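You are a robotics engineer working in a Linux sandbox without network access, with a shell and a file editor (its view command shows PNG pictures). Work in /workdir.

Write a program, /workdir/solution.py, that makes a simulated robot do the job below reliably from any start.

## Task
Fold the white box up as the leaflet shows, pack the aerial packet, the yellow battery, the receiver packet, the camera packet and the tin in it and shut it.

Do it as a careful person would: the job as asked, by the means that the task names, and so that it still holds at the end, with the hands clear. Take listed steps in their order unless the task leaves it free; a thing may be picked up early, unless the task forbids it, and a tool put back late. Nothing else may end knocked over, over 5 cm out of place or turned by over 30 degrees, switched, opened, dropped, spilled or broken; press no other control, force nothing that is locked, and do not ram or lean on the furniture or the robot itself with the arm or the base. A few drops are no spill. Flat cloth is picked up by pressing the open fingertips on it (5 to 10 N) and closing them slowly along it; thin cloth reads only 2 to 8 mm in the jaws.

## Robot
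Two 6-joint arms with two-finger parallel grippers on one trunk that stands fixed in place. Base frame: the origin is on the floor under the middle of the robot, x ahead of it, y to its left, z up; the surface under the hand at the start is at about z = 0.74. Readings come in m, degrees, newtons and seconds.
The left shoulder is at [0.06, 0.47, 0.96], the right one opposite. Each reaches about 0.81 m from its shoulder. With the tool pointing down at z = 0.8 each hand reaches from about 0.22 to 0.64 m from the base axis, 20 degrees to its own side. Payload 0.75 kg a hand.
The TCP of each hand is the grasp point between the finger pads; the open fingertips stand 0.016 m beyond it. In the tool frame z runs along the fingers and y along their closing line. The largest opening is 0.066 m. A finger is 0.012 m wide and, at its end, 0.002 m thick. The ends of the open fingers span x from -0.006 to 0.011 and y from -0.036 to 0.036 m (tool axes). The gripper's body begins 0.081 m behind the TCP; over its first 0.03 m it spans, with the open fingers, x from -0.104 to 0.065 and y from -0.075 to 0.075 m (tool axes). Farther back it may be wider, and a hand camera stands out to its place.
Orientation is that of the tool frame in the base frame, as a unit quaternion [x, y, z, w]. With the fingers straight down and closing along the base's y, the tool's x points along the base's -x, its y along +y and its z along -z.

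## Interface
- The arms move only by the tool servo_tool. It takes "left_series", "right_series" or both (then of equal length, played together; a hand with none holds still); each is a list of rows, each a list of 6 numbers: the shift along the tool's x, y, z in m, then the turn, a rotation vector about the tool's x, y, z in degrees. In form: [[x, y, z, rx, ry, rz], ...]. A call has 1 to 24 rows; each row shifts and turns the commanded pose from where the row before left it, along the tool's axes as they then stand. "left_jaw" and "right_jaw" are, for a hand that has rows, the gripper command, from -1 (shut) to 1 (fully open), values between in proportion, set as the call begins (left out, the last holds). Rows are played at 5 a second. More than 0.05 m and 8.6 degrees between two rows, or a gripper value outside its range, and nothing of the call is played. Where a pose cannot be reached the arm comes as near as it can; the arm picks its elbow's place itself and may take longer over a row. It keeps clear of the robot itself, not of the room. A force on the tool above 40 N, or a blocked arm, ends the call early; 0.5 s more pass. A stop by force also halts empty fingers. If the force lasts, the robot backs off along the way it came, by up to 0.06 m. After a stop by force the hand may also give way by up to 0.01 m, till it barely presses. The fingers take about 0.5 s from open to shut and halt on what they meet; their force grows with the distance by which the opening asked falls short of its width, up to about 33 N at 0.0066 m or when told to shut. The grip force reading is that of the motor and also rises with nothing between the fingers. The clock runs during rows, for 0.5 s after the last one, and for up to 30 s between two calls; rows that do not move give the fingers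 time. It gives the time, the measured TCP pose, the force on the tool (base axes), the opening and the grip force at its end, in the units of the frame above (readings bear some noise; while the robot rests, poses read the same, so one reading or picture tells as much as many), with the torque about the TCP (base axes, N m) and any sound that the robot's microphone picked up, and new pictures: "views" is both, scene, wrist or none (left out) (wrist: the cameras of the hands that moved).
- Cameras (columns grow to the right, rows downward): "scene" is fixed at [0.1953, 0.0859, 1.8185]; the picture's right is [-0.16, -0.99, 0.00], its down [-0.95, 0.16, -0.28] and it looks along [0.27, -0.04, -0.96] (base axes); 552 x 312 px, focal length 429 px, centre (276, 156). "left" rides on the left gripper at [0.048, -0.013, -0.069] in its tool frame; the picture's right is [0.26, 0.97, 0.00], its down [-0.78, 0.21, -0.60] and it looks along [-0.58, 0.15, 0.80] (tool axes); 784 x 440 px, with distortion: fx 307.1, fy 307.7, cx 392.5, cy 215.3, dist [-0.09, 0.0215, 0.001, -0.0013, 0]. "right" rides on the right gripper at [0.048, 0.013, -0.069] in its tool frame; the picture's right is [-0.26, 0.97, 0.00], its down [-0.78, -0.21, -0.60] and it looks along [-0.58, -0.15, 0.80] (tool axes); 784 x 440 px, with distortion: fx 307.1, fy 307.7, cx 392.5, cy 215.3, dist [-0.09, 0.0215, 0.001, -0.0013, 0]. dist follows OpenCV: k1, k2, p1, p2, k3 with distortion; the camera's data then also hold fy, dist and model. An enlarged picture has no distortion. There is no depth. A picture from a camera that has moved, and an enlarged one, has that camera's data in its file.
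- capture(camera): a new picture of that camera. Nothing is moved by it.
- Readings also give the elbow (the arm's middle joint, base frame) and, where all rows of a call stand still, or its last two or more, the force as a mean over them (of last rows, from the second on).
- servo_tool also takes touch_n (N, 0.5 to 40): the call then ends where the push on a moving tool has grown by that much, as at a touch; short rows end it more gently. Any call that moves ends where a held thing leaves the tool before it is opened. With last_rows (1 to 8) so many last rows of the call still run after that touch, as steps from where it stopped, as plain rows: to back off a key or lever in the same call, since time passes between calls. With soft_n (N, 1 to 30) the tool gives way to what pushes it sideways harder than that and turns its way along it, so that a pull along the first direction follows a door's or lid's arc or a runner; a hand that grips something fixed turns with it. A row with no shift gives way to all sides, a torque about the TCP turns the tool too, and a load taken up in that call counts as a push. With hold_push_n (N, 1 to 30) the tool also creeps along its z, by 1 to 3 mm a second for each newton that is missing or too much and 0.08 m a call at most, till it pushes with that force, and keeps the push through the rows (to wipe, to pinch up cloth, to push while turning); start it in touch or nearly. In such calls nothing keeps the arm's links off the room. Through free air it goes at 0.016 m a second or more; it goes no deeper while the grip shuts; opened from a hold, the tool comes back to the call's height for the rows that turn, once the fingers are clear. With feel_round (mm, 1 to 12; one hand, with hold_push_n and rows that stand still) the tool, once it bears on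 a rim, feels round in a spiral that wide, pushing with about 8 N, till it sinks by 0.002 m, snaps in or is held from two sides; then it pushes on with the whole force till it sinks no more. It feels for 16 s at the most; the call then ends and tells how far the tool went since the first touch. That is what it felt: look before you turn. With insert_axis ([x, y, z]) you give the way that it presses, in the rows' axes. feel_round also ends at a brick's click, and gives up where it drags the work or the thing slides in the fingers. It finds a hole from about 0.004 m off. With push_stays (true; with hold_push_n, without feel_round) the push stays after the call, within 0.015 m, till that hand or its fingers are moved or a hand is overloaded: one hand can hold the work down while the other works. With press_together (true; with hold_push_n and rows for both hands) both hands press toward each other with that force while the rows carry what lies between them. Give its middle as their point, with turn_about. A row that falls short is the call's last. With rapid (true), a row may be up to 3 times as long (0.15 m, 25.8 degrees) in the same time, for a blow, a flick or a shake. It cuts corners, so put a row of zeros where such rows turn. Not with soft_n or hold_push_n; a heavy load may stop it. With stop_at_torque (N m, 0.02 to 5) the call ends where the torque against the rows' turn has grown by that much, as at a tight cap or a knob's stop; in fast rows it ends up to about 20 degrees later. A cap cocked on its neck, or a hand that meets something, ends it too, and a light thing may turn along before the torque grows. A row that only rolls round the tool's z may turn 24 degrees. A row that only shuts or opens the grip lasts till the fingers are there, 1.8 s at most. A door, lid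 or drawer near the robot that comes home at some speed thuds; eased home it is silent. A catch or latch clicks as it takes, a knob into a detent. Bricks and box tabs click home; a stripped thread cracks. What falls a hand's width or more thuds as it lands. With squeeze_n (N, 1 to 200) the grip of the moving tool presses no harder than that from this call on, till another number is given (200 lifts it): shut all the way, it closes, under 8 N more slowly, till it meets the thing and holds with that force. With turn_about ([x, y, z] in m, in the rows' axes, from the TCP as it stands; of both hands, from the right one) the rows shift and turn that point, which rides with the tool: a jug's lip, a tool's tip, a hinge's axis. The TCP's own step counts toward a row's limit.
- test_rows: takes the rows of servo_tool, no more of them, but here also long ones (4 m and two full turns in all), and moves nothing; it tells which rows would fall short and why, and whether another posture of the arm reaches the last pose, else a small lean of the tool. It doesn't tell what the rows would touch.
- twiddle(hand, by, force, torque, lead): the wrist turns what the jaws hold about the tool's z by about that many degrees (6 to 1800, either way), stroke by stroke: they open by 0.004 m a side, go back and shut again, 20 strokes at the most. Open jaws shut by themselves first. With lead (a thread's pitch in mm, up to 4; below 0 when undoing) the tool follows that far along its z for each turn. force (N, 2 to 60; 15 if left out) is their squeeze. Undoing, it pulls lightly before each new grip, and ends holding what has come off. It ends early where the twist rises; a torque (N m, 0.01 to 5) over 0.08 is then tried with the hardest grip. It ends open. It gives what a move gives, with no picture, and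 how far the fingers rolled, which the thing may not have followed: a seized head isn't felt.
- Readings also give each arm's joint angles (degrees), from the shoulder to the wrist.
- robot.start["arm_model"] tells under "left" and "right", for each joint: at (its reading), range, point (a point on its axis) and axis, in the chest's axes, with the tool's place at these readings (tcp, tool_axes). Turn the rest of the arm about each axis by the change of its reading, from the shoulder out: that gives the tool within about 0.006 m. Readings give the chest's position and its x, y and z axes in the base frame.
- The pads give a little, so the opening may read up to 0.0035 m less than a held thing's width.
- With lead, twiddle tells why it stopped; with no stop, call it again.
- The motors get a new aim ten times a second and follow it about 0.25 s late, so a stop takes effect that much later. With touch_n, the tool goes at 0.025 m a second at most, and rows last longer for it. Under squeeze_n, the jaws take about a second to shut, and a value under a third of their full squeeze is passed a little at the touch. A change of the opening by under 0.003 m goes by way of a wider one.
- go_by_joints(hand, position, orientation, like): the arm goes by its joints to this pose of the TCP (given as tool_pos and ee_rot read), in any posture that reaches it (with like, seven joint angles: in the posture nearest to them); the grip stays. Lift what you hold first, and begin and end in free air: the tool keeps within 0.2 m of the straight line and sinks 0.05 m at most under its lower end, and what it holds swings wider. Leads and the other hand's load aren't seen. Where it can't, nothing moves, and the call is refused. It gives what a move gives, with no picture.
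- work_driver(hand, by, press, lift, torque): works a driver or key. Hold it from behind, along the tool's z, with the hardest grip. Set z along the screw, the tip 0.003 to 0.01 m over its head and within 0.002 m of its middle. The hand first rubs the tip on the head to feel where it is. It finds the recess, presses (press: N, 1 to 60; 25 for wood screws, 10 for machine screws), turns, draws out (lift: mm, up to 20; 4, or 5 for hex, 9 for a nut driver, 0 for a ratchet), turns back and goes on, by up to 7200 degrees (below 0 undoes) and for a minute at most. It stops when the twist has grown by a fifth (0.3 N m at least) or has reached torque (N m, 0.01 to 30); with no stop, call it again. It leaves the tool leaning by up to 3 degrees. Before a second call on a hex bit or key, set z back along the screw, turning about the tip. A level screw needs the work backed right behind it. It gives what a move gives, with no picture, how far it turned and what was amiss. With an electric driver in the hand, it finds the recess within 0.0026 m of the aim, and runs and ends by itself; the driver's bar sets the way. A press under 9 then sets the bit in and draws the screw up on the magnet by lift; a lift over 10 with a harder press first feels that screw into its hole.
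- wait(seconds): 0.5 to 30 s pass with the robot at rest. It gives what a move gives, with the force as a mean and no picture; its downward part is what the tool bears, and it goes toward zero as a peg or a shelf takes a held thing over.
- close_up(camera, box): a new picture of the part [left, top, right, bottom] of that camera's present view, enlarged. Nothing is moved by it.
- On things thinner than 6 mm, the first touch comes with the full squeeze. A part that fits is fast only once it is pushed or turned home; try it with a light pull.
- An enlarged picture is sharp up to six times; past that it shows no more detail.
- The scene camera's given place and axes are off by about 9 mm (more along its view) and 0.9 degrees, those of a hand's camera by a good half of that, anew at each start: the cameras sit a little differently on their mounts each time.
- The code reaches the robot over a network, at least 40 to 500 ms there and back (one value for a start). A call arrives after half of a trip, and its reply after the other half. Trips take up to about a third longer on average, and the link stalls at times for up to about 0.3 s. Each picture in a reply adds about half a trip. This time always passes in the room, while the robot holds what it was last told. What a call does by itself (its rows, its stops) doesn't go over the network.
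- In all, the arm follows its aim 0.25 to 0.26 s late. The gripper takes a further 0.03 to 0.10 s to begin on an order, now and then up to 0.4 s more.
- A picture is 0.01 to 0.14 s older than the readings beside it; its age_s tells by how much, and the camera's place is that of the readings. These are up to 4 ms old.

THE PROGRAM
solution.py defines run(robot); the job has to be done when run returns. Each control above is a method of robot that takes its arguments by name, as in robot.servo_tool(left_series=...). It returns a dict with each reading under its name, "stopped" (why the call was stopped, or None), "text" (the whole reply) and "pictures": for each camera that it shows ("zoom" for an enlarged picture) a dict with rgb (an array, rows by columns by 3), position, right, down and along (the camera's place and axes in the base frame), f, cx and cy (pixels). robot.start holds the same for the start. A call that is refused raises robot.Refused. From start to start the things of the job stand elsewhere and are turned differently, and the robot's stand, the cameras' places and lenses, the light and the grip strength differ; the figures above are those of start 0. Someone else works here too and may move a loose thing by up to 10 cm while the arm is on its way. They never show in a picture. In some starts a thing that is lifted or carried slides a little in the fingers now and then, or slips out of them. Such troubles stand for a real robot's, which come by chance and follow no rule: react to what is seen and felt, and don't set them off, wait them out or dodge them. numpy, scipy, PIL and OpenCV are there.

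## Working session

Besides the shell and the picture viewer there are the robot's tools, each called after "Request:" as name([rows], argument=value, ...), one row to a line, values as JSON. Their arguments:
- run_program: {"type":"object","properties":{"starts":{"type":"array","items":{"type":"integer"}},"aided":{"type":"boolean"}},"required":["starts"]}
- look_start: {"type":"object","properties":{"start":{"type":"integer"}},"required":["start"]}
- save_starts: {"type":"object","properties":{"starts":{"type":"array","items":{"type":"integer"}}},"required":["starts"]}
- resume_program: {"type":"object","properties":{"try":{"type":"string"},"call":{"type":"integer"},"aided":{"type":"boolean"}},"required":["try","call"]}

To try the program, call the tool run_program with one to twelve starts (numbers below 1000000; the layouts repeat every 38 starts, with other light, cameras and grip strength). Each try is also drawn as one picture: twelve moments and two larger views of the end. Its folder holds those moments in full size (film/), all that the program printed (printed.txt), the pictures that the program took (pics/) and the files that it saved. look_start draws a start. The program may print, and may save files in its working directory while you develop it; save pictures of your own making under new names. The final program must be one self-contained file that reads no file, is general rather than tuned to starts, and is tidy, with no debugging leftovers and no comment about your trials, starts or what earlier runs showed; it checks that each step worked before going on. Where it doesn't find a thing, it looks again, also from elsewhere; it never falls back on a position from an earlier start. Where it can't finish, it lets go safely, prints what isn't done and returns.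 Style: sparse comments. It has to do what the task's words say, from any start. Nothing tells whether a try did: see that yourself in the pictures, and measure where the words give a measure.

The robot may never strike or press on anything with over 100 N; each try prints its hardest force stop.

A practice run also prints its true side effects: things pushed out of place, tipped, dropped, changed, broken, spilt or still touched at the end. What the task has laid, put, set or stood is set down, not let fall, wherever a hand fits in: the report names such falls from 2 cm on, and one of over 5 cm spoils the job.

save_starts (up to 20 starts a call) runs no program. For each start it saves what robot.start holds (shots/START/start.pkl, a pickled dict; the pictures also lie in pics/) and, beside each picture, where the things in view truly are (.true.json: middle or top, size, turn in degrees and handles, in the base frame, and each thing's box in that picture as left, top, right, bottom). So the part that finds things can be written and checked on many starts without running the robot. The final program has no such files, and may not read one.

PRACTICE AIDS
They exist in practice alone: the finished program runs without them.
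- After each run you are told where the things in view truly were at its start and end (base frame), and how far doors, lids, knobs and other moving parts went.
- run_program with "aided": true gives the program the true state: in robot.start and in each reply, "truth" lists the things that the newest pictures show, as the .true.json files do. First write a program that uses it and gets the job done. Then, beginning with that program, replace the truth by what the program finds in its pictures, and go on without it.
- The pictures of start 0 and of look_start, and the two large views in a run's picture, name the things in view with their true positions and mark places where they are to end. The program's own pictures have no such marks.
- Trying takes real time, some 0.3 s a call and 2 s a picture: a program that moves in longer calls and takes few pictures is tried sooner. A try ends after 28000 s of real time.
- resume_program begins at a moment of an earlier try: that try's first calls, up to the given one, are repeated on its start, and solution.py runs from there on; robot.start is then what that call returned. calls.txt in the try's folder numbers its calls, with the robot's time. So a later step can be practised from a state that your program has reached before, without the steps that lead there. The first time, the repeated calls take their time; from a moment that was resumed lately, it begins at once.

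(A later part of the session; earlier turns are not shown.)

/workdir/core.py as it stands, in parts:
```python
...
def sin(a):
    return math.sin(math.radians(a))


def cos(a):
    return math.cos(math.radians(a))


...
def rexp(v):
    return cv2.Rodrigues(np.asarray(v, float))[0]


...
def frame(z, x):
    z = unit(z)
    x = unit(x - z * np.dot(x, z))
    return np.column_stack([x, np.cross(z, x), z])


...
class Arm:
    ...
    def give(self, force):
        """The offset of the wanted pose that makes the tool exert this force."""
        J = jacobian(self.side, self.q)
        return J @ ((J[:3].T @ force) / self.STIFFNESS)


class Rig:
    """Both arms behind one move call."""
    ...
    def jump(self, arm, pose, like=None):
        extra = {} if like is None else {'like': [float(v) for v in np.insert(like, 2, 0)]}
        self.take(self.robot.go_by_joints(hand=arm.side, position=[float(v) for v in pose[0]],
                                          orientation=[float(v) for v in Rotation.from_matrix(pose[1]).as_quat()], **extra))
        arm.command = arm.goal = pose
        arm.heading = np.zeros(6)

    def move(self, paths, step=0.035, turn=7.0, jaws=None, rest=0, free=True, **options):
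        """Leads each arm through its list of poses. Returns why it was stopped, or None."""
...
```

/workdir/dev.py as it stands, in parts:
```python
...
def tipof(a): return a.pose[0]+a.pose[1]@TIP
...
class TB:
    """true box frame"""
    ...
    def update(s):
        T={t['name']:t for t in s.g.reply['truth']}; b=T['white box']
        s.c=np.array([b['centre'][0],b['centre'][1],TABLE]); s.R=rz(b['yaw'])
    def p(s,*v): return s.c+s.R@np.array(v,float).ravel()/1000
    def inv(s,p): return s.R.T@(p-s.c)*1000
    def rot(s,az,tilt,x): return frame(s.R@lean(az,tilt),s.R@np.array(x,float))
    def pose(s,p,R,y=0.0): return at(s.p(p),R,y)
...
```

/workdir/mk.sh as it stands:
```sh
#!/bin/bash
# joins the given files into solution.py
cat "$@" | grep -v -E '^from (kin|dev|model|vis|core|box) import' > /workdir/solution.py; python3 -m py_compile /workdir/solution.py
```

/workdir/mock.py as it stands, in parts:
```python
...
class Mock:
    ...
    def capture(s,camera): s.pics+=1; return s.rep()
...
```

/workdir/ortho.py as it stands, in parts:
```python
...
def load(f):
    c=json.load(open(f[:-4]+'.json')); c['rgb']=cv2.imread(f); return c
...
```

```bash
cd /workdir && cat core.py
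```

```text
import math
import numpy as np
import cv2
from scipy.spatial.transform import Rotation

TABLE = 0.74
SIGN = {'left': -1.0, 'right': 1.0}
SHOULDER = {'left': np.array([0.06, 0.47, 0.96]), 'right': np.array([0.06, -0.47, 0.96])}
LIMITS = np.array([[-175, 175], [-104, 70], [2, 178], [-175, 175], [-105, 126], [-175, 175]], float)
UPPER, FORE, WRIST = np.array([0.0595, 0.0, 0.3]), 0.3, 0.1997
TIP = np.array([0.0025, 0.0, 0.016])


class Trouble(Exception):
    pass


# ---------------------------------------------------------------- geometry

def sin(a):
    return math.sin(math.radians(a))


def cos(a):
    return math.cos(math.radians(a))


def ry(a):
    return np.array([[cos(a), 0, sin(a)], [0, 1, 0], [-sin(a), 0, cos(a)]])


def rz(a):
    return np.array([[cos(a), -sin(a), 0], [sin(a), cos(a), 0], [0, 0, 1]])


def rexp(v):
    return cv2.Rodrigues(np.asarray(v, float))[0]


def rlog(R):
    return Rotation.from_matrix(R).as_rotvec()


def unit(v):
    v = np.asarray(v, float)
    return v / np.linalg.norm(v)


def wrap(a):
    return (a + 180) % 360 - 180


def frame(z, x):
    z = unit(z)
    x = unit(x - z * np.dot(x, z))
    return np.column_stack([x, np.cross(z, x), z])


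def lean(azimuth, tilt):
    return np.array([sin(tilt) * cos(azimuth), sin(tilt) * sin(azimuth), -cos(tilt)])


def links(side, q):
    s = SIGN[side]
    R = rz(s * q[0]) @ ry(q[1])
    elbow = SHOULDER[side] + R @ UPPER
    R = R @ ry(q[2])
    wrist = elbow + FORE * R[:, 2]
    R = R @ rz(s * q[3]) @ ry(q[4]) @ rz(s * q[5])
    return elbow, wrist, wrist + WRIST * R[:, 2], R


def forward(side, q):
    return links(side, q)[2:]


def inverse(side, pose, near=None):
    p, R = pose
    s = SIGN[side]
    w = p - WRIST * R[:, 2] - SHOULDER[side]
    a, off = math.hypot(UPPER[0], UPPER[2]), math.atan2(UPPER[0], UPPER[2])
    d = np.linalg.norm(w)
    if d > a + FORE - 0.002 or d < 0.1:
        return None
    q0 = math.degrees(math.atan2(w[1], w[0]))
    q1 = math.degrees(math.atan2(math.hypot(w[0], w[1]), w[2]) - math.acos((d * d + a * a - FORE ** 2) / (2 * a * d)) - off)
    q2 = math.degrees(math.acos((d * d - a * a - FORE ** 2) / (2 * a * FORE)) + off)
    M = (rz(q0) @ ry(q1 + q2)).T @ R
    q3 = math.degrees(math.atan2(M[1, 2], M[0, 2]))
    q4 = math.degrees(math.acos(min(1.0, max(-1.0, M[2, 2]))))
    q5 = math.degrees(math.atan2(M[2, 1], -M[2, 0]))
    q = np.array([s * q0, q1, q2, s * q3, q4, s * q5])
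    if near is None:
        return q
    both = [q, q * [1, 1, 1, 1, -1, 1] + [0, 0, 0, 180, 0, 180]]
    both = [near + wrap(c - near) for c in both]
    return min(both, key=lambda c: abs(c - near)[3:].sum())


def jacobian(side, q):
    p, R = forward(side, q)
    J = np.zeros((6, 6))
    for i, e in enumerate(np.eye(6)):
        p1, R1 = forward(side, q + 0.01 * e)
        J[:, i] = np.r_[p1 - p, rlog(R1 @ R.T)] / math.radians(0.01)
    return J


def blend(a, b, t):
    return a[0] + t * (b[0] - a[0]), a[1] @ rexp(t * rlog(a[1].T @ b[1]))


def gap(a, b):
    return np.linalg.norm(a[0] - b[0]), math.degrees(np.linalg.norm(rlog(a[1].T @ b[1])))


def hull(side, pose, width):
    """Balls (x, y, z, radius) that cover a hand and its forearm."""
    balls = [(0, y, -0.098, 0.03) for y in (-0.046, 0, 0.046)]
    balls += [(-0.076, 0, -0.105, 0.033), (-0.04, 0, -0.11, 0.026), (0.05, 0.013 * SIGN[side], -0.075, 0.018),
              (0, 0, -0.14, 0.042), (0, 0, -0.2, 0.05)]
    for s in (-1, 1):
        balls += [(0.002, s * (width / 2 + y), z, r) for y, z, r in
                  ((0.001, 0.011, 0.006), (0.002, -0.002, 0.008), (0.004, -0.02, 0.011), (0.007, -0.045, 0.016), (0.009, -0.07, 0.021))]
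    balls = np.array(balls)
    balls[:, :3] = balls[:, :3] @ pose[1].T + pose[0]
    q = inverse(side, pose)
    if q is None:
        return balls
    elbow, wrist = links(side, q)[:2]
    return np.vstack([balls] + [np.r_[wrist + t * (elbow - wrist), 0.045] for t in (0.2, 0.4, 0.6)])


def clearance(a, b):
    return (np.linalg.norm(a[:, None, :3] - b[None, :, :3], axis=2) - a[:, None, 3] - b[None, :, 3]).min()


# ---------------------------------------------------------------- arms

class Arm:
    """One arm: its readings, its commanded pose and a model of the play in its joints."""

    STIFFNESS = np.array([140.0, 265.0, 230.0, 40.0, 54.0, 20.0])

    def __init__(self, side, reading):
        self.side = side
        self.read(reading)
        self.command = self.goal = self.pose
        self.heading = np.zeros(6)
        self.jaw = 1.0

    def read(self, r):
        s = self.side
        self.pose = np.array(r[s + '_tool_pos']), Rotation.from_quat(r[s + '_ee_rot']).as_matrix()
        self.q = np.delete(np.array(r[s + '_joint angles'], float), 2)
        self.force = np.array(r[s + '_ft_force'])
        self.width = r[s + '_width']

    def lag(self, q, heading):
        """Where the joints come to rest relative to their command."""
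        elbow, wrist, tcp, _ = links(self.side, q)
        out = rz(SIGN[self.side] * q[0])[:, 0]
        r1, r2, r3 = (elbow - SHOULDER[self.side]) @ out, (wrist - elbow) @ out, (tcp - wrist) @ out
        load1, load2 = 2.07 * r1 + 1.26 * r2 + 0.44 * r3, 1.26 * r2 + 0.44 * r3
        rising = np.array([-0.13, 0.6 * load1 - 0.3, -0.2, 0, -0.2, 0])
        falling = np.array([0.2, 3.2 * load1 - 0.3, 0.15 + 1.5 * load2, 0, 0.2, 0])
        lag = np.where(heading > 0, rising, np.where(heading < 0, falling, (rising + falling) / 2))
        if abs(q[4]) < 10:
            lag[4] = 0
        return lag

    def anchor(self):
        """After a move through free air the readings tell where the command stands."""
        q = inverse(self.side, self.pose, self.q)
        q = self.q if q is None else q
        self.command = forward(self.side, q - self.lag(q, self.heading))

    def commands(self, poses):
        """For each wanted pose: a command that takes up the play (or None), and the command that gets there."""
        out, q = [], self.q.copy()
        last = inverse(self.side, self.goal, q)
        last = q if last is None else last
        for pose in poses:
            want = inverse(self.side, pose, last)
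            if want is None:
                raise Trouble('a pose is out of reach')
            moves = abs(want - q) > 0.08
            heading = np.where(moves, np.sign(want - q), self.heading)
            turned = (heading != self.heading)[1:3].any()
            self.heading = heading
            first = forward(self.side, last - self.lag(last, heading)) if turned else None
            out.append((first, forward(self.side, want - self.lag(want, heading))))
            q, last = np.where(moves, want, q), want
        return out

    def give(self, force):
        """The offset of the wanted pose that makes the tool exert this force."""
        J = jacobian(self.side, self.q)
        return J @ ((J[:3].T @ force) / self.STIFFNESS)


class Rig:
    """Both arms behind one move call."""

    def __init__(self, robot):
        self.robot = robot
        self.arms = {s: Arm(s, robot.start) for s in SIGN}
        self.reply = robot.start
        self.heard = []

    def take(self, reply):
        self.reply = reply
        for arm in self.arms.values():
            arm.read(reply)
        self.heard += [line for line in reply['text'].split('\n') if 'click' in line]
        return reply

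    def jump(self, arm, pose, like=None):
        extra = {} if like is None else {'like': [float(v) for v in np.insert(like, 2, 0)]}
        self.take(self.robot.go_by_joints(hand=arm.side, position=[float(v) for v in pose[0]],
                                          orientation=[float(v) for v in Rotation.from_matrix(pose[1]).as_quat()], **extra))
        arm.command = arm.goal = pose
        arm.heading = np.zeros(6)

    def move(self, paths, step=0.035, turn=7.0, jaws=None, rest=0, free=True, **options):
        """Leads each arm through its list of poses. Returns why it was stopped, or None."""
        paths = {a: p if isinstance(p, list) else [p] for a, p in paths.items()}
        fine = {a: [] for a in paths}
        at = {a: a.goal for a in paths}
        for k in range(max(len(p) for p in paths.values())):
            to = {a: p[min(k, len(p) - 1)] for a, p in paths.items()}
            n = max(1, *(math.ceil(max(np.divide(gap(at[a], to[a]), (step, turn))) - 1e-6) for a in paths))
            for a in paths:
                fine[a] += [blend(at[a], to[a], (i + 1) / n) for i in range(n)]
            at = to
        planned = {a: a.commands(fine[a]) for a in paths}
        series = {a: [a.command] for a in paths}
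        for k in range(len(next(iter(fine.values())))):
            if any(planned[a][k][0] is not None for a in paths):
                self.extend(series, {a: planned[a][k][0] or series[a][-1] for a in paths})
            self.extend(series, {a: planned[a][k][1] for a in paths})
        rows = {a: [[float(v) for v in np.r_[u[1].T @ (w[0] - u[0]), np.degrees(rlog(u[1].T @ w[1]))]]
                    for u, w in zip(s, s[1:])] + [[0.0] * 6] * rest for a, s in series.items()}
        for a, value in (jaws or {}).items():
            a.jaw = options[a.side + '_jaw'] = float(value)
        views = options.pop('views', 'none')
        total = len(next(iter(rows.values())))
        for i in range(0, total, 24):
            chunk = {a.side + '_series': r[i:i + 24] for a, r in rows.items()}
            reply = self.take(self.robot.servo_tool(**chunk, **options, views=views if i + 24 >= total else 'none'))
            short = 'out of reach' in reply['text']
            if reply['stopped'] or short:
                for a in paths:
                    a.command = a.goal = a.pose
                return reply['stopped'] or [line for line in reply['text'].split('\n') if 'out of reach' in line][0]
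        for a in paths:
            a.command, a.goal = series[a][-1], at[a]
            if free:
                a.anchor()
        return None

    @staticmethod
    def extend(series, to):
        n = max(1, *(math.ceil(max(np.divide(gap(s[-1], to[a]), (0.049, 8.4)))) for a, s in series.items()))
        for a, s in series.items():
            last = s[-1]
            s += [blend(last, to[a], (i + 1) / n) for i in range(n)]
```

```bash
cd /workdir && cat dev.py && cat e5.py && cat flat.py && cat mock.py && ls runs
```

```text
import pickle,os
np.set_printoptions(precision=1,suppress=True,linewidth=170)
def tipof(a): return a.pose[0]+a.pose[1]@TIP
def at(p,R,y=0.0): return (np.array(p,float)-R@(TIP+[0,y,0]),R)
class TB:
    """true box frame"""
    def __init__(s,g): s.g=g; s.update()
    def update(s):
        T={t['name']:t for t in s.g.reply['truth']}; b=T['white box']
        s.c=np.array([b['centre'][0],b['centre'][1],TABLE]); s.R=rz(b['yaw'])
    def p(s,*v): return s.c+s.R@np.array(v,float).ravel()/1000
    def inv(s,p): return s.R.T@(p-s.c)*1000
    def rot(s,az,tilt,x): return frame(s.R@lean(az,tilt),s.R@np.array(x,float))
    def pose(s,p,R,y=0.0): return at(s.p(p),R,y)
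def show(g,tag,*arms,b=None):
    T=g.reply.get('truth',[]); bx=[t for t in T if t['name']=='white box']
    o=f"{tag} t={g.reply['t']:.0f}"
    for a in arms:
        o+=f" {a.side[0]}:{b.inv(tipof(a)) if b else tipof(a)*1000} e{(a.pose[0]-a.goal[0])*1000} F{np.round(a.force).astype(int)}"
    if bx: o+=f" box{[round(v*1000) for v in bx[0]['centre']]} {bx[0]['yaw']:.0f} {bx[0]['tilt']}"
    o+=' '+' '.join(f"{t['name'][10:].replace('left','N').replace('right','F').replace(' ','_')}={t['now']:.0f}" for t in T if 'now' in t and abs(t['now'])>0.7)
    ex=[l for l in g.reply['text'].split('\n') if not l.startswith(('left_','right_','t:','chest','left joints','right joints','truth','stops so far'))]
    print(o,*[e[:330] for e in ex])

def hold(g,a,force,rows=8):
    ax=a.pose[1].T@np.array([0,0,-1.0])
    r=g.take(g.robot.servo_tool(**{a.side+'_series':[[0.0]*6]*rows},hold_push_n=force,push_stays=True,insert_axis=[float(v) for v in ax]))
    a.command=a.goal=a.pose
    return r
def ang(g,name):
    v=[t['now'] for t in g.reply['truth'] if t['name']=='white box '+name]
    return v[0] if v else None
def run(robot):
    g=Rig(robot); L,R=g.arms['left'],g.arms['right']; b=TB(g)
    RL=b.rot(-75,30,[0,1,0])
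    g.jump(R,b.pose([-170,-130,150],b.rot(80,30,[0,-1,0]))); g.jump(L,b.pose([-20,40,120],RL))
    g.move({L:b.pose([-10,15,20],RL)},jaws={L:1}); show(g,'above',L,b=b)
    g.move({L:b.pose([-10,15,8],RL)},step=0.01); show(g,'above',L,b=b)
    hold(g,L,25,15); show(g,'hold',L,b=b); print(L.q)
    for name,RR,jaw,yy in [('A',b.rot(90,30,[0,-1,0]),-1,0),('B',b.rot(80,30,[0,-1,0]),1,-0.035)]:
        b.update()
        if yy and (RR[:,1]@b.R[:,0])<0: yy=-yy
        g.move({R:b.pose([-160,-40,25],RR,yy)},jaws={R:jaw}); show(g,name,R,b=b)
        g.move({R:b.pose([-160,-40,8],RR,yy)},step=0.01); show(g,'low',R,b=b)
        g.move({R:b.pose([-160,-40,0],RR,yy)},step=0.003,free=False); show(g,'table',R,b=b)
        z0=0
        for x in (-152,-147,-142):
            g.move({R:b.pose([x,-40,z0],RR,yy)},step=0.003,free=False); show(g,'slide',R,b=b)
        for x,z in ((-141,1.5),(-140,3),(-139,5),(-137,9),(-134,15),(-128,24)):
            g.move({R:b.pose([x,-40,z],RR,yy)},step=0.002,free=False); show(g,'up',R,b=b)
        g.move({R:[b.pose([-165,-40,40],RR,yy)]},step=0.01); show(g,'released',R,L,b=b)
        if ang(g,'left side')>5: break
from kin import *
HALF=[(80.8,322.8),(92.5,283.7),(97.9,283.7),(97.9,276.3),(137.4,260.8),(137.4,180.1),(129.1,164.1),(120.8,151.2),(113.1,142.6),(105.6,138),(98,136.6),(98,130.5),(101.9,130.5),(101.9,79),(105.1,79),(105.1,133.7),(138,133.7),(147.8,113.6),(147.8,79),(149.7,79),(149.7,-79),(147.8,-79),(147.8,-118.5),(138,-138.4),(105.1,-138.4),(105.1,-79),(103.1,-79),(103.1,-130.5),(99,-130.5),(96,-182.7),(73.4,-182.7),(71.5,-185.6),(40.5,-185.6),(38.7,-182.7)]
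OUT=np.array(HALF+[(-x,y) for x,y in HALF[::-1]])/1000
def samples(step=0.006):
    P=[];N=[]
    for a,b in zip(OUT,np.roll(OUT,-1,0)):
        L=np.linalg.norm(b-a)
        if L<0.008 or (abs(a[0]-b[0])<1e-4 and 0.1<abs(a[0])<0.106): continue
        t=(b-a)/L; n=max(1,int((L-0.004)/step))
        for k in range(n):
            P.append(a+t*(0.002+(L-0.004)*(k+.5)/n)); N.append([-t[1],t[0]])
    return np.array(P),np.array(N)
def cam(c):
    return np.array(c['position'],float),np.array([c['right'],c['down'],c['along']],float).T
def pix(c,d):
    z=np.maximum(d[...,2],1e-3); x=d[...,0]/z; y=d[...,1]/z
    if 'dist' in c:
        k1,k2,p1,p2,k3=c['dist']; r=np.minimum(x*x+y*y,4); g=1+k1*r+k2*r*r
        x,y=x*g+2*p1*x*y+p2*(r+2*x*x),y*g+p1*(r+2*y*y)+2*p2*x*y
    return np.stack([c['cx']-.5+c['f']*x,c['cy']-.5+c.get('fy',c['f'])*y],-1)
def fitflat(c,bp,yaw,z=0.7425,draw=None):
    P2,N2=samples(); Rb=rz(yaw)
    P=np.c_[P2,0*P2[:,0]]@Rb.T+[bp[0],bp[1],z]; N=np.c_[N2,0*P2[:,0]]@Rb.T
    p0,R0=cam(c); R0=Rotation.from_matrix(R0).as_matrix()
    im=cv2.GaussianBlur(c['rgb'].astype(np.float32),(0,0),0.7)+3
    h,w=im.shape[:2]
    def pr(x,Q): return pix(c,(Q-p0-x[:3])@(rexp(x[3:])@R0))
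    x=np.zeros(6)
    for rng in (45,45,30,20,12,8,5,4,4):
        uv=pr(x,P); T=np.cross([0,0,1],N); t=pr(x,P+T*1e-3)-uv; t/=np.linalg.norm(t,axis=1)[:,None]
        n=np.c_[t[:,1],-t[:,0]]; n*=np.sign(((pr(x,P+N*1e-3)-uv)*n).sum(1))[:,None]
        s=np.arange(-rng-3,rng+4); q=(uv[:,None]+s[None,:,None]*n[:,None]).astype(np.float32)
        v=cv2.remap(im,q[...,0],q[...,1],cv2.INTER_LINEAR,borderValue=(1,1,1))
        ch=np.log(v[...,0]/v[...,2]); B=v[...,2]
        sc=(ch[:,6:]-ch[:,:-6]); ok=(sc>0.3)&(v[:,6:,0]>45)&(B[:,:-6]>45)&(B[:,:-6]>1.3*B[:,6:])
        gr=(B[:,2:-4]-B[:,4:-2])/(B[:,:-6]+B[:,6:])
        S=np.where(ok,gr,0)*np.exp(-.5*(s[3:-3]/rng)**2); k=S.argmax(1); i=np.arange(len(k))
        good=(S[i,k]>0.1)&(k>0)&(k<S.shape[1]-1)&(((P-p0)@R0[:,2])>0.02)
        k=np.clip(k,1,S.shape[1]-2); a,b,cc=gr[i,k-1],gr[i,k],gr[i,k+1]
        d=s[3:-3][k]+np.clip(.5*(a-cc)/np.minimum(a-2*b+cc,-1e-6),-1,1)
        tgt=uv+d[:,None]*n
        for it in range(4):
            u=pr(x,P); r=((u-tgt)*n).sum(1)
            J=np.stack([((pr(x+1e-5*e,P)-u)*n).sum(1)/1e-5 for e in np.eye(6)],1)
            sg=max(0.6,rng/5); W=good/(1+(r/sg)**2)/sg**2
            Pr=np.diag([1/.02**2]*3+[1/.08**2]*3)*3
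            x=x-np.linalg.solve(J.T@(J*W[:,None])+Pr,J.T@(W*r)+Pr@x)
    if draw is not None:
        o=c['rgb'][...,::-1].copy()
        for u,g in zip(pr(x,P),good):
            if abs(u).max()<2000: cv2.circle(o,(int(u[0]+.5),int(u[1]+.5)),1,(0,255,0) if g else (0,0,255),-1)
        draw.append(o)
    return p0+x[:3],rexp(x[3:])@R0,x,good.sum(),np.sqrt(np.median(r[good]**2)) if good.any() else 9
"""dry run of solution.py on a purely kinematic stand-in: python3 mock.py START [-v]"""
import sys,pickle,json,runpy,io,contextlib
from core import *
class Refused(Exception): pass
class Mock:
    Refused=Refused
    def __init__(s,n):
        s.start=pickle.load(open(f'shots/{n}/start.pkl','rb')); s.T=json.load(open(f'shots/{n}/pics/000_scene.true.json'))['things']; s.start['truth']=s.T
        s.a={h:Arm(h,s.start) for h in SIGN}; s.t=0; s.n=0; s.pics=0
    def rep(s,stopped=None):
        r=dict(s.start); s.n+=1; r['t']=s.t; r['stopped']=stopped; r['text']='t:'
        for h,a in s.a.items():
            r[h+'_tool_pos']=list(a.pose[0]); r[h+'_ee_rot']=list(Rotation.from_matrix(a.pose[1]).as_quat()); r[h+'_joint angles']=list(np.insert(a.q,2,0)); r[h+'_width']=a.width
        return r
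    def chk(s,h):
        a=s.a[h]; q=inverse(h,a.pose,a.q); w=[]
        if q is None: w.append('unreachable')
        else:
            if (q<LIMITS[:,0]+2).any() or (q>LIMITS[:,1]-2).any(): w.append(f'limit {q.round()}')
            if abs(q-a.q).max()>35 and s.servo: w.append(f'singular {q.round()}')
            if q[2]<36: w.append(f'stretched {q[2]:.0f}')
            a.q=q
        B={k:hull(k,x.pose,x.width) for k,x in s.a.items()}; c=clearance(B['left'],B['right'])
        if c<0.008: w.append(f'hands {c*1000:.0f}')
        b=B[h][:8]
        if (b[:,2]-b[:,3]).min()<TABLE+0.003: w.append('table')
        if w and w!=getattr(s,'lastw',None): sys.stderr.write(f'  call {s.n} {h} {w}\n')
        s.lastw=w
    def servo_tool(s,**k):
        s.servo=True; n=0
        for i in range(24):
            for h,a in s.a.items():
                rows=k.get(h+'_series') or []
                if h+'_jaw' in k: a.width=0.033*(k[h+'_jaw']+1)
                if i<len(rows):
                    n=i+1; r=np.array(rows[i]); assert np.linalg.norm(r[:3])<=0.05 and np.linalg.norm(r[3:])<=8.6
                    a.pose=(a.pose[0]+a.pose[1]@r[:3],a.pose[1]@rexp(np.radians(r[3:]))); s.chk(h)
                    if 'touch_n' in k and (a.pose[0]+a.pose[1]@TIP)[2]<TABLE+0.002: s.t+=1+.2*n; return s.rep('touch')
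        s.t+=.8+.2*n; s.pics+=k.get('views','none')!='none'
        return s.rep()
    def go_by_joints(s,hand,position,orientation,like=None):
        s.servo=False; a=s.a[hand]; a.pose=(np.array(position),Rotation.from_quat(orientation).as_matrix()); a.q=inverse(hand,a.pose) if inverse(hand,a.pose) is not None else a.q; s.chk(hand); s.t+=2; return s.rep()
    def wait(s,seconds): s.t+=seconds; return s.rep()
    def capture(s,camera): s.pics+=1; return s.rep()
    def close_up(s,camera,box): s.pics+=1; r=s.rep(); r['pictures']=dict(r['pictures'],zoom=r['pictures'][camera]); return r
m=Mock(int(sys.argv[1])); f=runpy.run_path('solution.py')['run']
with contextlib.redirect_stdout(sys.stdout if '-v' in sys.argv else io.StringIO()): f(m)
print('mock ok: calls',m.n,'time',round(m.t),'pictures',m.pics)
003_start0
004_start0
005_start0
006_start0
007_start0
008_start0
009_start14
009_start22
010_start22
011_start22
012_start22
```

View /workdir/start0/pics/000_scene.png

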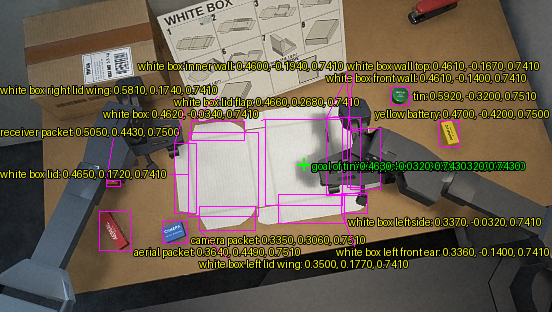

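```bash
cd /workdir && ls runs/012_start22 runs/012_start22/film runs/011_start22 v; cat runs/012_start22/printed.txt | cut -c1-260; cat shots/22/pics/000_scene.true.json | python3 -c "
import json,sys
d=json.load(sys.stdin)
print(d.keys())
for t in d['things']: print(t)
"
```

```text
runs/011_start22:
calls.txt
film
film.png
pics
printed.txt
solution.py

runs/012_start22:
calls.txt
film
film.png
pics
printed.txt
solution.py

runs/012_start22/film:
00_0s.png
01_6s.png
02_12s.png
03_17s.png
04_23s.png
05_29s.png
06_29s.png
07_36s.png
08_42s.png
09_47s.png
10_54s.png
11_57s.png

v:
a.png
b.png
ortho0.png
above t=6 l:[-8.8 18.5 18.3] e[ 1.1  3.4 -1.7] F[-3  5  2] box[426, -58, 741] 3 0 
above t=8 l:[-10.2  11.9   9.7] e[-0.2 -3.1  1.6] F[-1  3  2] box[426, -58, 741] 3 0 
hold t=12 l:[-2.9 -2.6  6.8] e[0. 0. 0.] F[-8 12 26] box[435, -72, 741] 4 0 
[ 52.3  53.7  69.   23.3  26.6 -54.2]
A t=14 r:[-161.5  -40.    24.7] e[-1.5 -0.  -0.3] F[-1 -2  2] box[435, -73, 741] 4 0 
low t=15 r:[-158.9  -40.2    7.8] e[ 1.1 -0.1 -0.2] F[-1 -2  3] box[435, -73, 741] 4 0 
table t=17 r:[-159.4  -40.6    1. ] e[ 0.6 -0.6  1. ] F[-5 -5  7] box[435, -73, 741] 4 0 
slide t=19 r:[-158.3  -40.2    0.6] e[-6.1 -0.8  0.6] F[-11  -9  12] box[436, -73, 741] 4 0 
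slide t=20 r:[-158.1  -40.3    0.5] e[-10.7  -1.1   0.5] F[-17 -14  19] box[436, -73, 741] 4 0 
slide t=22 r:[-157.4  -40.3    0.7] e[-14.8  -1.5   0.7] F[-23 -18  22] box[436, -74, 741] 3 0 
up t=23 r:[-156.8  -40.     0.7] e[-15.1  -1.1  -0.8] F[-21 -16  21] box[437, -74, 741] 3 0 
up t=24 r:[-152.8  -39.7    0.8] e[0. 0. 0.] F[3 2 1] box[442, -72, 741] 4 0  stops so far: 1, the hardest at 40 N stopped in row 1 (left hand): the force on the tool passed its limit at 40 N (the readings are from after the stop); the commanded pose is now th
up t=27 r:[-140.1  -37.8    8. ] e[-1.2  2.   3. ] F[ 1  0 -2] box[443, -71, 741] 5 0  stops so far: 1, the hardest at 40 N
up t=29 r:[-138.   -38.7   12.3] e[-1.   1.2  3.3] F[ 0  0 -4] box[443, -72, 741] 5 0  stops so far: 1, the hardest at 40 N
up t=31 r:[-134.8  -39.9   17.5] e[-0.7 -0.   2.5] F[-1  0 -4] box[443, -72, 741] 5 0  stops so far: 1, the hardest at 40 N
up t=34 r:[-128.4  -38.9   27.4] e[-0.5  1.   3.4] F[-1  1 -3] box[443, -72, 741] 5 0  stops so far: 1, the hardest at 40 N
released t=36 r:[-165.1  -40.2   43. ] e[-0.1 -0.3  3. ] F[ 2  3 -3] l:[-4.9 11.7  8.3] e[5.9 0.1 1.4] F[1 0 0] box[443, -72, 741] 5 0  stops so far: 1, the hardest at 40 N
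B t=37 r:[-123.4  -40.2   32.4] e[1.7 1.  3.8] F[-3 -2  2] box[443, -72, 741] 5 0  stops so far: 1, the hardest at 40 N
low t=39 r:[-127.1  -40.2   10.1] e[-2.1  0.9 -1.4] F[-1 -2  2] box[443, -72, 741] 5 0  stops so far: 1, the hardest at 40 N
table t=40 r:[-124.4  -40.6    5.2] e[0.7 0.6 1.7] F[-1 -2  3] box[443, -72, 741] 5 0  stops so far: 1, the hardest at 40 N
slide t=42 r:[-119.3  -40.     4.1] e[-2.2  1.   0.6] F[-5 -3  3] box[447, -70, 741] 6 0  stops so far: 1, the hardest at 40 N
slide t=43 r:[-115.   -40.4    4.3] e[-2.8  0.6  0.8] F[-5 -2  3] box[451, -70, 742] 7 0  stops so far: 1, the hardest at 40 N
slide t=45 r:[-109.6  -41.4    4. ] e[-2.3 -0.3  0.5] F[-4 -2  2] box[456, -70, 741] 7 0  stops so far: 1, the hardest at 40 N
up t=46 r:[-108.7  -41.3    4.1] e[-2.5 -0.2 -0.9] F[-5 -2  2] box[456, -70, 741] 7 0  stops so far: 1, the hardest at 40 N
up t=47 r:[-108.   -41.8    4. ] e[-2.7 -0.8 -2.5] F[-4 -2  1] box[457, -70, 741] 7 0  stops so far: 1, the hardest at 40 N
up t=49 r:[-107.3  -41.9    5.6] e[-2.8 -0.9 -2.9] F[-1  0 -3] box[457, -70, 741] 7 0  stops so far: 1, the hardest at 40 N
up t=50 r:[-102.3  -43.5   10. ] e[ 0.2 -2.3 -2.5] F[-1  0 -2] box[458, -70, 742] 7 0  stops so far: 1, the hardest at 40 N
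up t=52 r:[-99.6 -42.3  16.5] e[-0.3 -1.1 -2. ] F[ 2  1 -2] box[458, -70, 741] 7 0  stops so far: 1, the hardest at 40 N
up t=54 r:[-93.9 -42.3  24.8] e[-0.5 -1.  -2.7] F[-1  0 -3] box[458, -70, 741] 7 0  stops so far: 1, the hardest at 40 N
released t=56 r:[-131.4  -42.7   42.9] e[-1.  -1.5 -0.6] F[ 4  2 -3] l:[-13.7  11.8   8.3] e[ 5.  -0.6  1.4] F[1 0 0] box[458, -70, 741] 7 0  stops so far: 1, the hardest at 40 N
dict_keys(['time_s', 'things'])
{'name': 'white box', 'centre': [0.426, -0.058, 0.741], 'size': [0.203, 0.163, 0.003], 'yaw': 3.0, 'tilt': 0, 'foot_top_z': [0.74, 0.743], 'box': [238, 79, 307, 144]}
{'name': 'aerial packet', 'centre': [0.44, 0.466, 0.751], 'size': [0.096, 0.024, 0.022], 'yaw': 49.0, 'tilt': 0, 'foot_top_z': [0.74, 0.762], 'box': [176, 208, 184, 216]}
{'name': 'white box inside', 'top': [0.426, -0.056, 0.743], 'size': [0.176, 0.126], 'yaw': 3.0}
{'name': 'yellow battery', 'centre': [0.415, -0.302, 0.75], 'size': [0.067, 0.03, 0.021], 'yaw': 79.0, 'tilt': 0, 'foot_top_z': [0.74, 0.761]}
{'name': 'receiver packet', 'centre': [0.337, 0.324, 0.75], 'size': [0.054, 0.038, 0.02], 'yaw': -170.0, 'tilt': 0, 'foot_top_z': [0.74, 0.76], 'box': [209, 194, 228, 211]}
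{'name': 'camera packet', 'centre': [0.58, 0.454, 0.751], 'size': [0.048, 0.036, 0.022], 'yaw': 113.0, 'tilt': 0, 'foot_top_z': [0.74, 0.762]}
{'name': 'tin', 'centre': [0.341, -0.291, 0.751], 'size': [0.043, 0.043, 0.022], 'yaw': -51.0, 'tilt': 0, 'foot_top_z': [0.74, 0.762], 'box': [324, 74, 336, 87]}
{'name': 'white box lid flap', 'centre': [0.411, 0.244, 0.741], 'handles': [[0.41, 0.256, 0.741]], 'moves': 'turns', 'axis': [1.0, 0.05, 0.0], 'pivot': [0.412, 0.225, 0.741], 'now': 0.0, 'shut_open': [90.0, 0.0], 'box': [199, 153, 242, 191]}
{'name': 'white box left side', 'centre': [0.301, -0.064, 0.741], 'moves': 'turns', 'axis': [-0.05, 1.0, 0.0], 'pivot': [0.325, -0.063, 0.741], 'now': 0.0, 'shut_open': [90.0, 0.0], 'box': [280, 112, 316, 151]}
{'name': 'white box left front ear', 'centre': [0.306, -0.171, 0.741], 'handles': [[0.317, -0.194, 0.741]], 'moves': 'turns', 'axis': [-1.0, -0.05, 0.0], 'pivot': [0.304, -0.142, 0.741], 'now': -0.0, 'shut_open': [90.0, 0.0], 'box': [307, 101, 323, 119]}
{'name': 'white box lid', 'centre': [0.416, 0.148, 0.741], 'moves': 'turns', 'axis': [1.0, 0.05, 0.0], 'pivot': [0.42, 0.072, 0.741], 'now': 0.0, 'shut_open': [90.0, 0.0], 'box': [203, 121, 270, 185]}
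{'name': 'white box front wall', 'centre': [0.431, -0.163, 0.741], 'moves': 'turns', 'axis': [-1.0, -0.05, 0.0], 'pivot': [0.43, -0.139, 0.741], 'now': -0.0, 'shut_open': [90.0, 0.0], 'box': [265, 69, 315, 111]}
{'name': 'white box right lid wing', 'centre': [0.531, 0.157, 0.741], 'handles': [[0.544, 0.169, 0.741]], 'moves': 'turns', 'axis': [0.05, -1.0, 0.0], 'pivot': [0.513, 0.153, 0.741], 'now': 0.0, 'shut_open': [90.0, 0.0], 'box': [199, 121, 229, 150]}
{'name': 'white box wall top', 'centre': [0.433, -0.191, 0.741], 'moves': 'turns', 'axis': [-1.0, -0.05, 0.0], 'pivot': [0.433, -0.187, 0.741], 'now': -0.0, 'shut_open': [90.0, 0.0], 'box': [274, 69, 315, 101]}
{'name': 'white box left back ear', 'centre': [0.295, 0.041, 0.741], 'handles': [[0.304, 0.062, 0.741]], 'moves': 'turns', 'axis': [1.0, 0.05, 0.0], 'pivot': [0.296, 0.014, 0.741], 'now': 0.0, 'shut_open': [90.0, 0.0], 'box': [271, 144, 289, 161]}
{'name': 'white box inner wall', 'centre': [0.434, -0.218, 0.741], 'handles': [[0.435, -0.233, 0.741]], 'moves': 'turns', 'axis': [-1.0, -0.05, 0.0], 'pivot': [0.433, -0.194, 0.741], 'now': -0.0, 'shut_open': [90.0, 0.0], 'box': [275, 63, 322, 99]}
```

```bash
cd /workdir && cat >> dev.py <<'EOF'
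def forced(a,pose,F):
    d=a.give(np.array(F,float)); return (pose[0]+d[:3],rexp(d[3:])@pose[1])
def padpose(p,R,n,w=0.066):
    """pose that puts the lowest corner of the pad facing n at p"""
    y=-np.sign(R[:,1]@n)*w/2
    x=0.0025+0.004*np.clip(-R[2,0]*10,-1,1)
    return (np.array(p,float)-R@np.array([x,y,0.016]),R)
def padof(a,n,w=0.066):
    return a.pose[0]-padpose([0,0,0],a.pose[1],n,w)[0]
def angs(g): return ' '.join(f"{t['name'][10:].replace('left','N').replace('right','F').replace(' ','_')}={t['now']:.0f}" for t in g.reply['truth'] if 'now' in t and abs(t['now'])>0.4)
def boxs(g):
    b=[t for t in g.reply['truth'] if t['name']=='white box']
    return f"{[round(v*1000) for v in b[0]['centre']]} {b[0]['yaw']:.0f} {b[0]['tilt']}" if b else ''
def I(v): return '['+' '.join(f'{x:.0f}' for x in v)+']'
EOF
cat > e6.py <<'EOF'
def run(robot):
    g=Rig(robot); L,R=g.arms['left'],g.arms['right']; b=TB(g)
    RL=b.rot(-75,30,[0,1,0])
    n=b.R[:,0]
    RR=b.rot(75,32,[0,-1,0])
    RR=frame(RR[:,2],np.cross(n,RR[:,2])*np.sign(np.cross(n,RR[:,2])@RR[:,0]))
    def s(tag,st=None): print(tag,b.inv(padof(R,n)),'F',I(b.R.T@R.force),'L',I(b.inv(tipof(L))),I(b.R.T@L.force),boxs(g),angs(g),st or '')
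    g.jump(R,padpose(b.p(-170,-100,120),RR,n)); g.jump(L,b.pose([-20,40,120],RL))
    g.move({L:b.pose([-10,35,20],RL),R:padpose(b.p(-160,-40,20),RR,n)},jaws={L:-1,R:1}); s('above')
    g.move({L:b.pose([-10,35,8],RL),R:padpose(b.p(-157,-40,8),RR,n)},step=0.005); s('above')
    g.move({L:b.pose([-10,35,1],RL),R:padpose(b.p(-157,-40,-2),RR,n)},step=0.003,free=False); s('touch')
    hp=L.pose; z0=b.inv(padof(R,n))[2]
    Z=np.array([0,0,1.0])
    s('hold',g.move({L:forced(L,hp,-20*Z)},step=0.005,free=False))
    b.update()
    def go(tag,x,z,F,FL):
        s(tag,g.move({L:forced(L,hp,-20*Z-FL*n),R:forced(R,padpose(b.p(x,-40,z0+z),RR,n),b.R@np.array(F,float))},step=0.004,free=False))
    go('in',-152,0.5,[0,0,0],0); go('in',-149,0.5,[2,0,0],0)
    for N in (6,12): go(f'N{N}',-149,0.5,[N,0,0],N/2)
    for th in (2,4,7,10,15,20,30,40,50,60):
        N=12*min(1,(65-th)/45); t=2.0
        go(f'th{th}',-101.5-48*cos(th),48*sin(th),[N*cos(th)+t*sin(th),0,-N*sin(th)+t*cos(th)],N/2)
    go('off',-160,45,[0,0,0],0)
    robot.capture(camera='right')
EOF
./mk.sh core.py dev.py e6.py && python3 mock.py 22
```

```text
mock ok: calls 22 time 36 pictures 1  call 5 left ['table']
```

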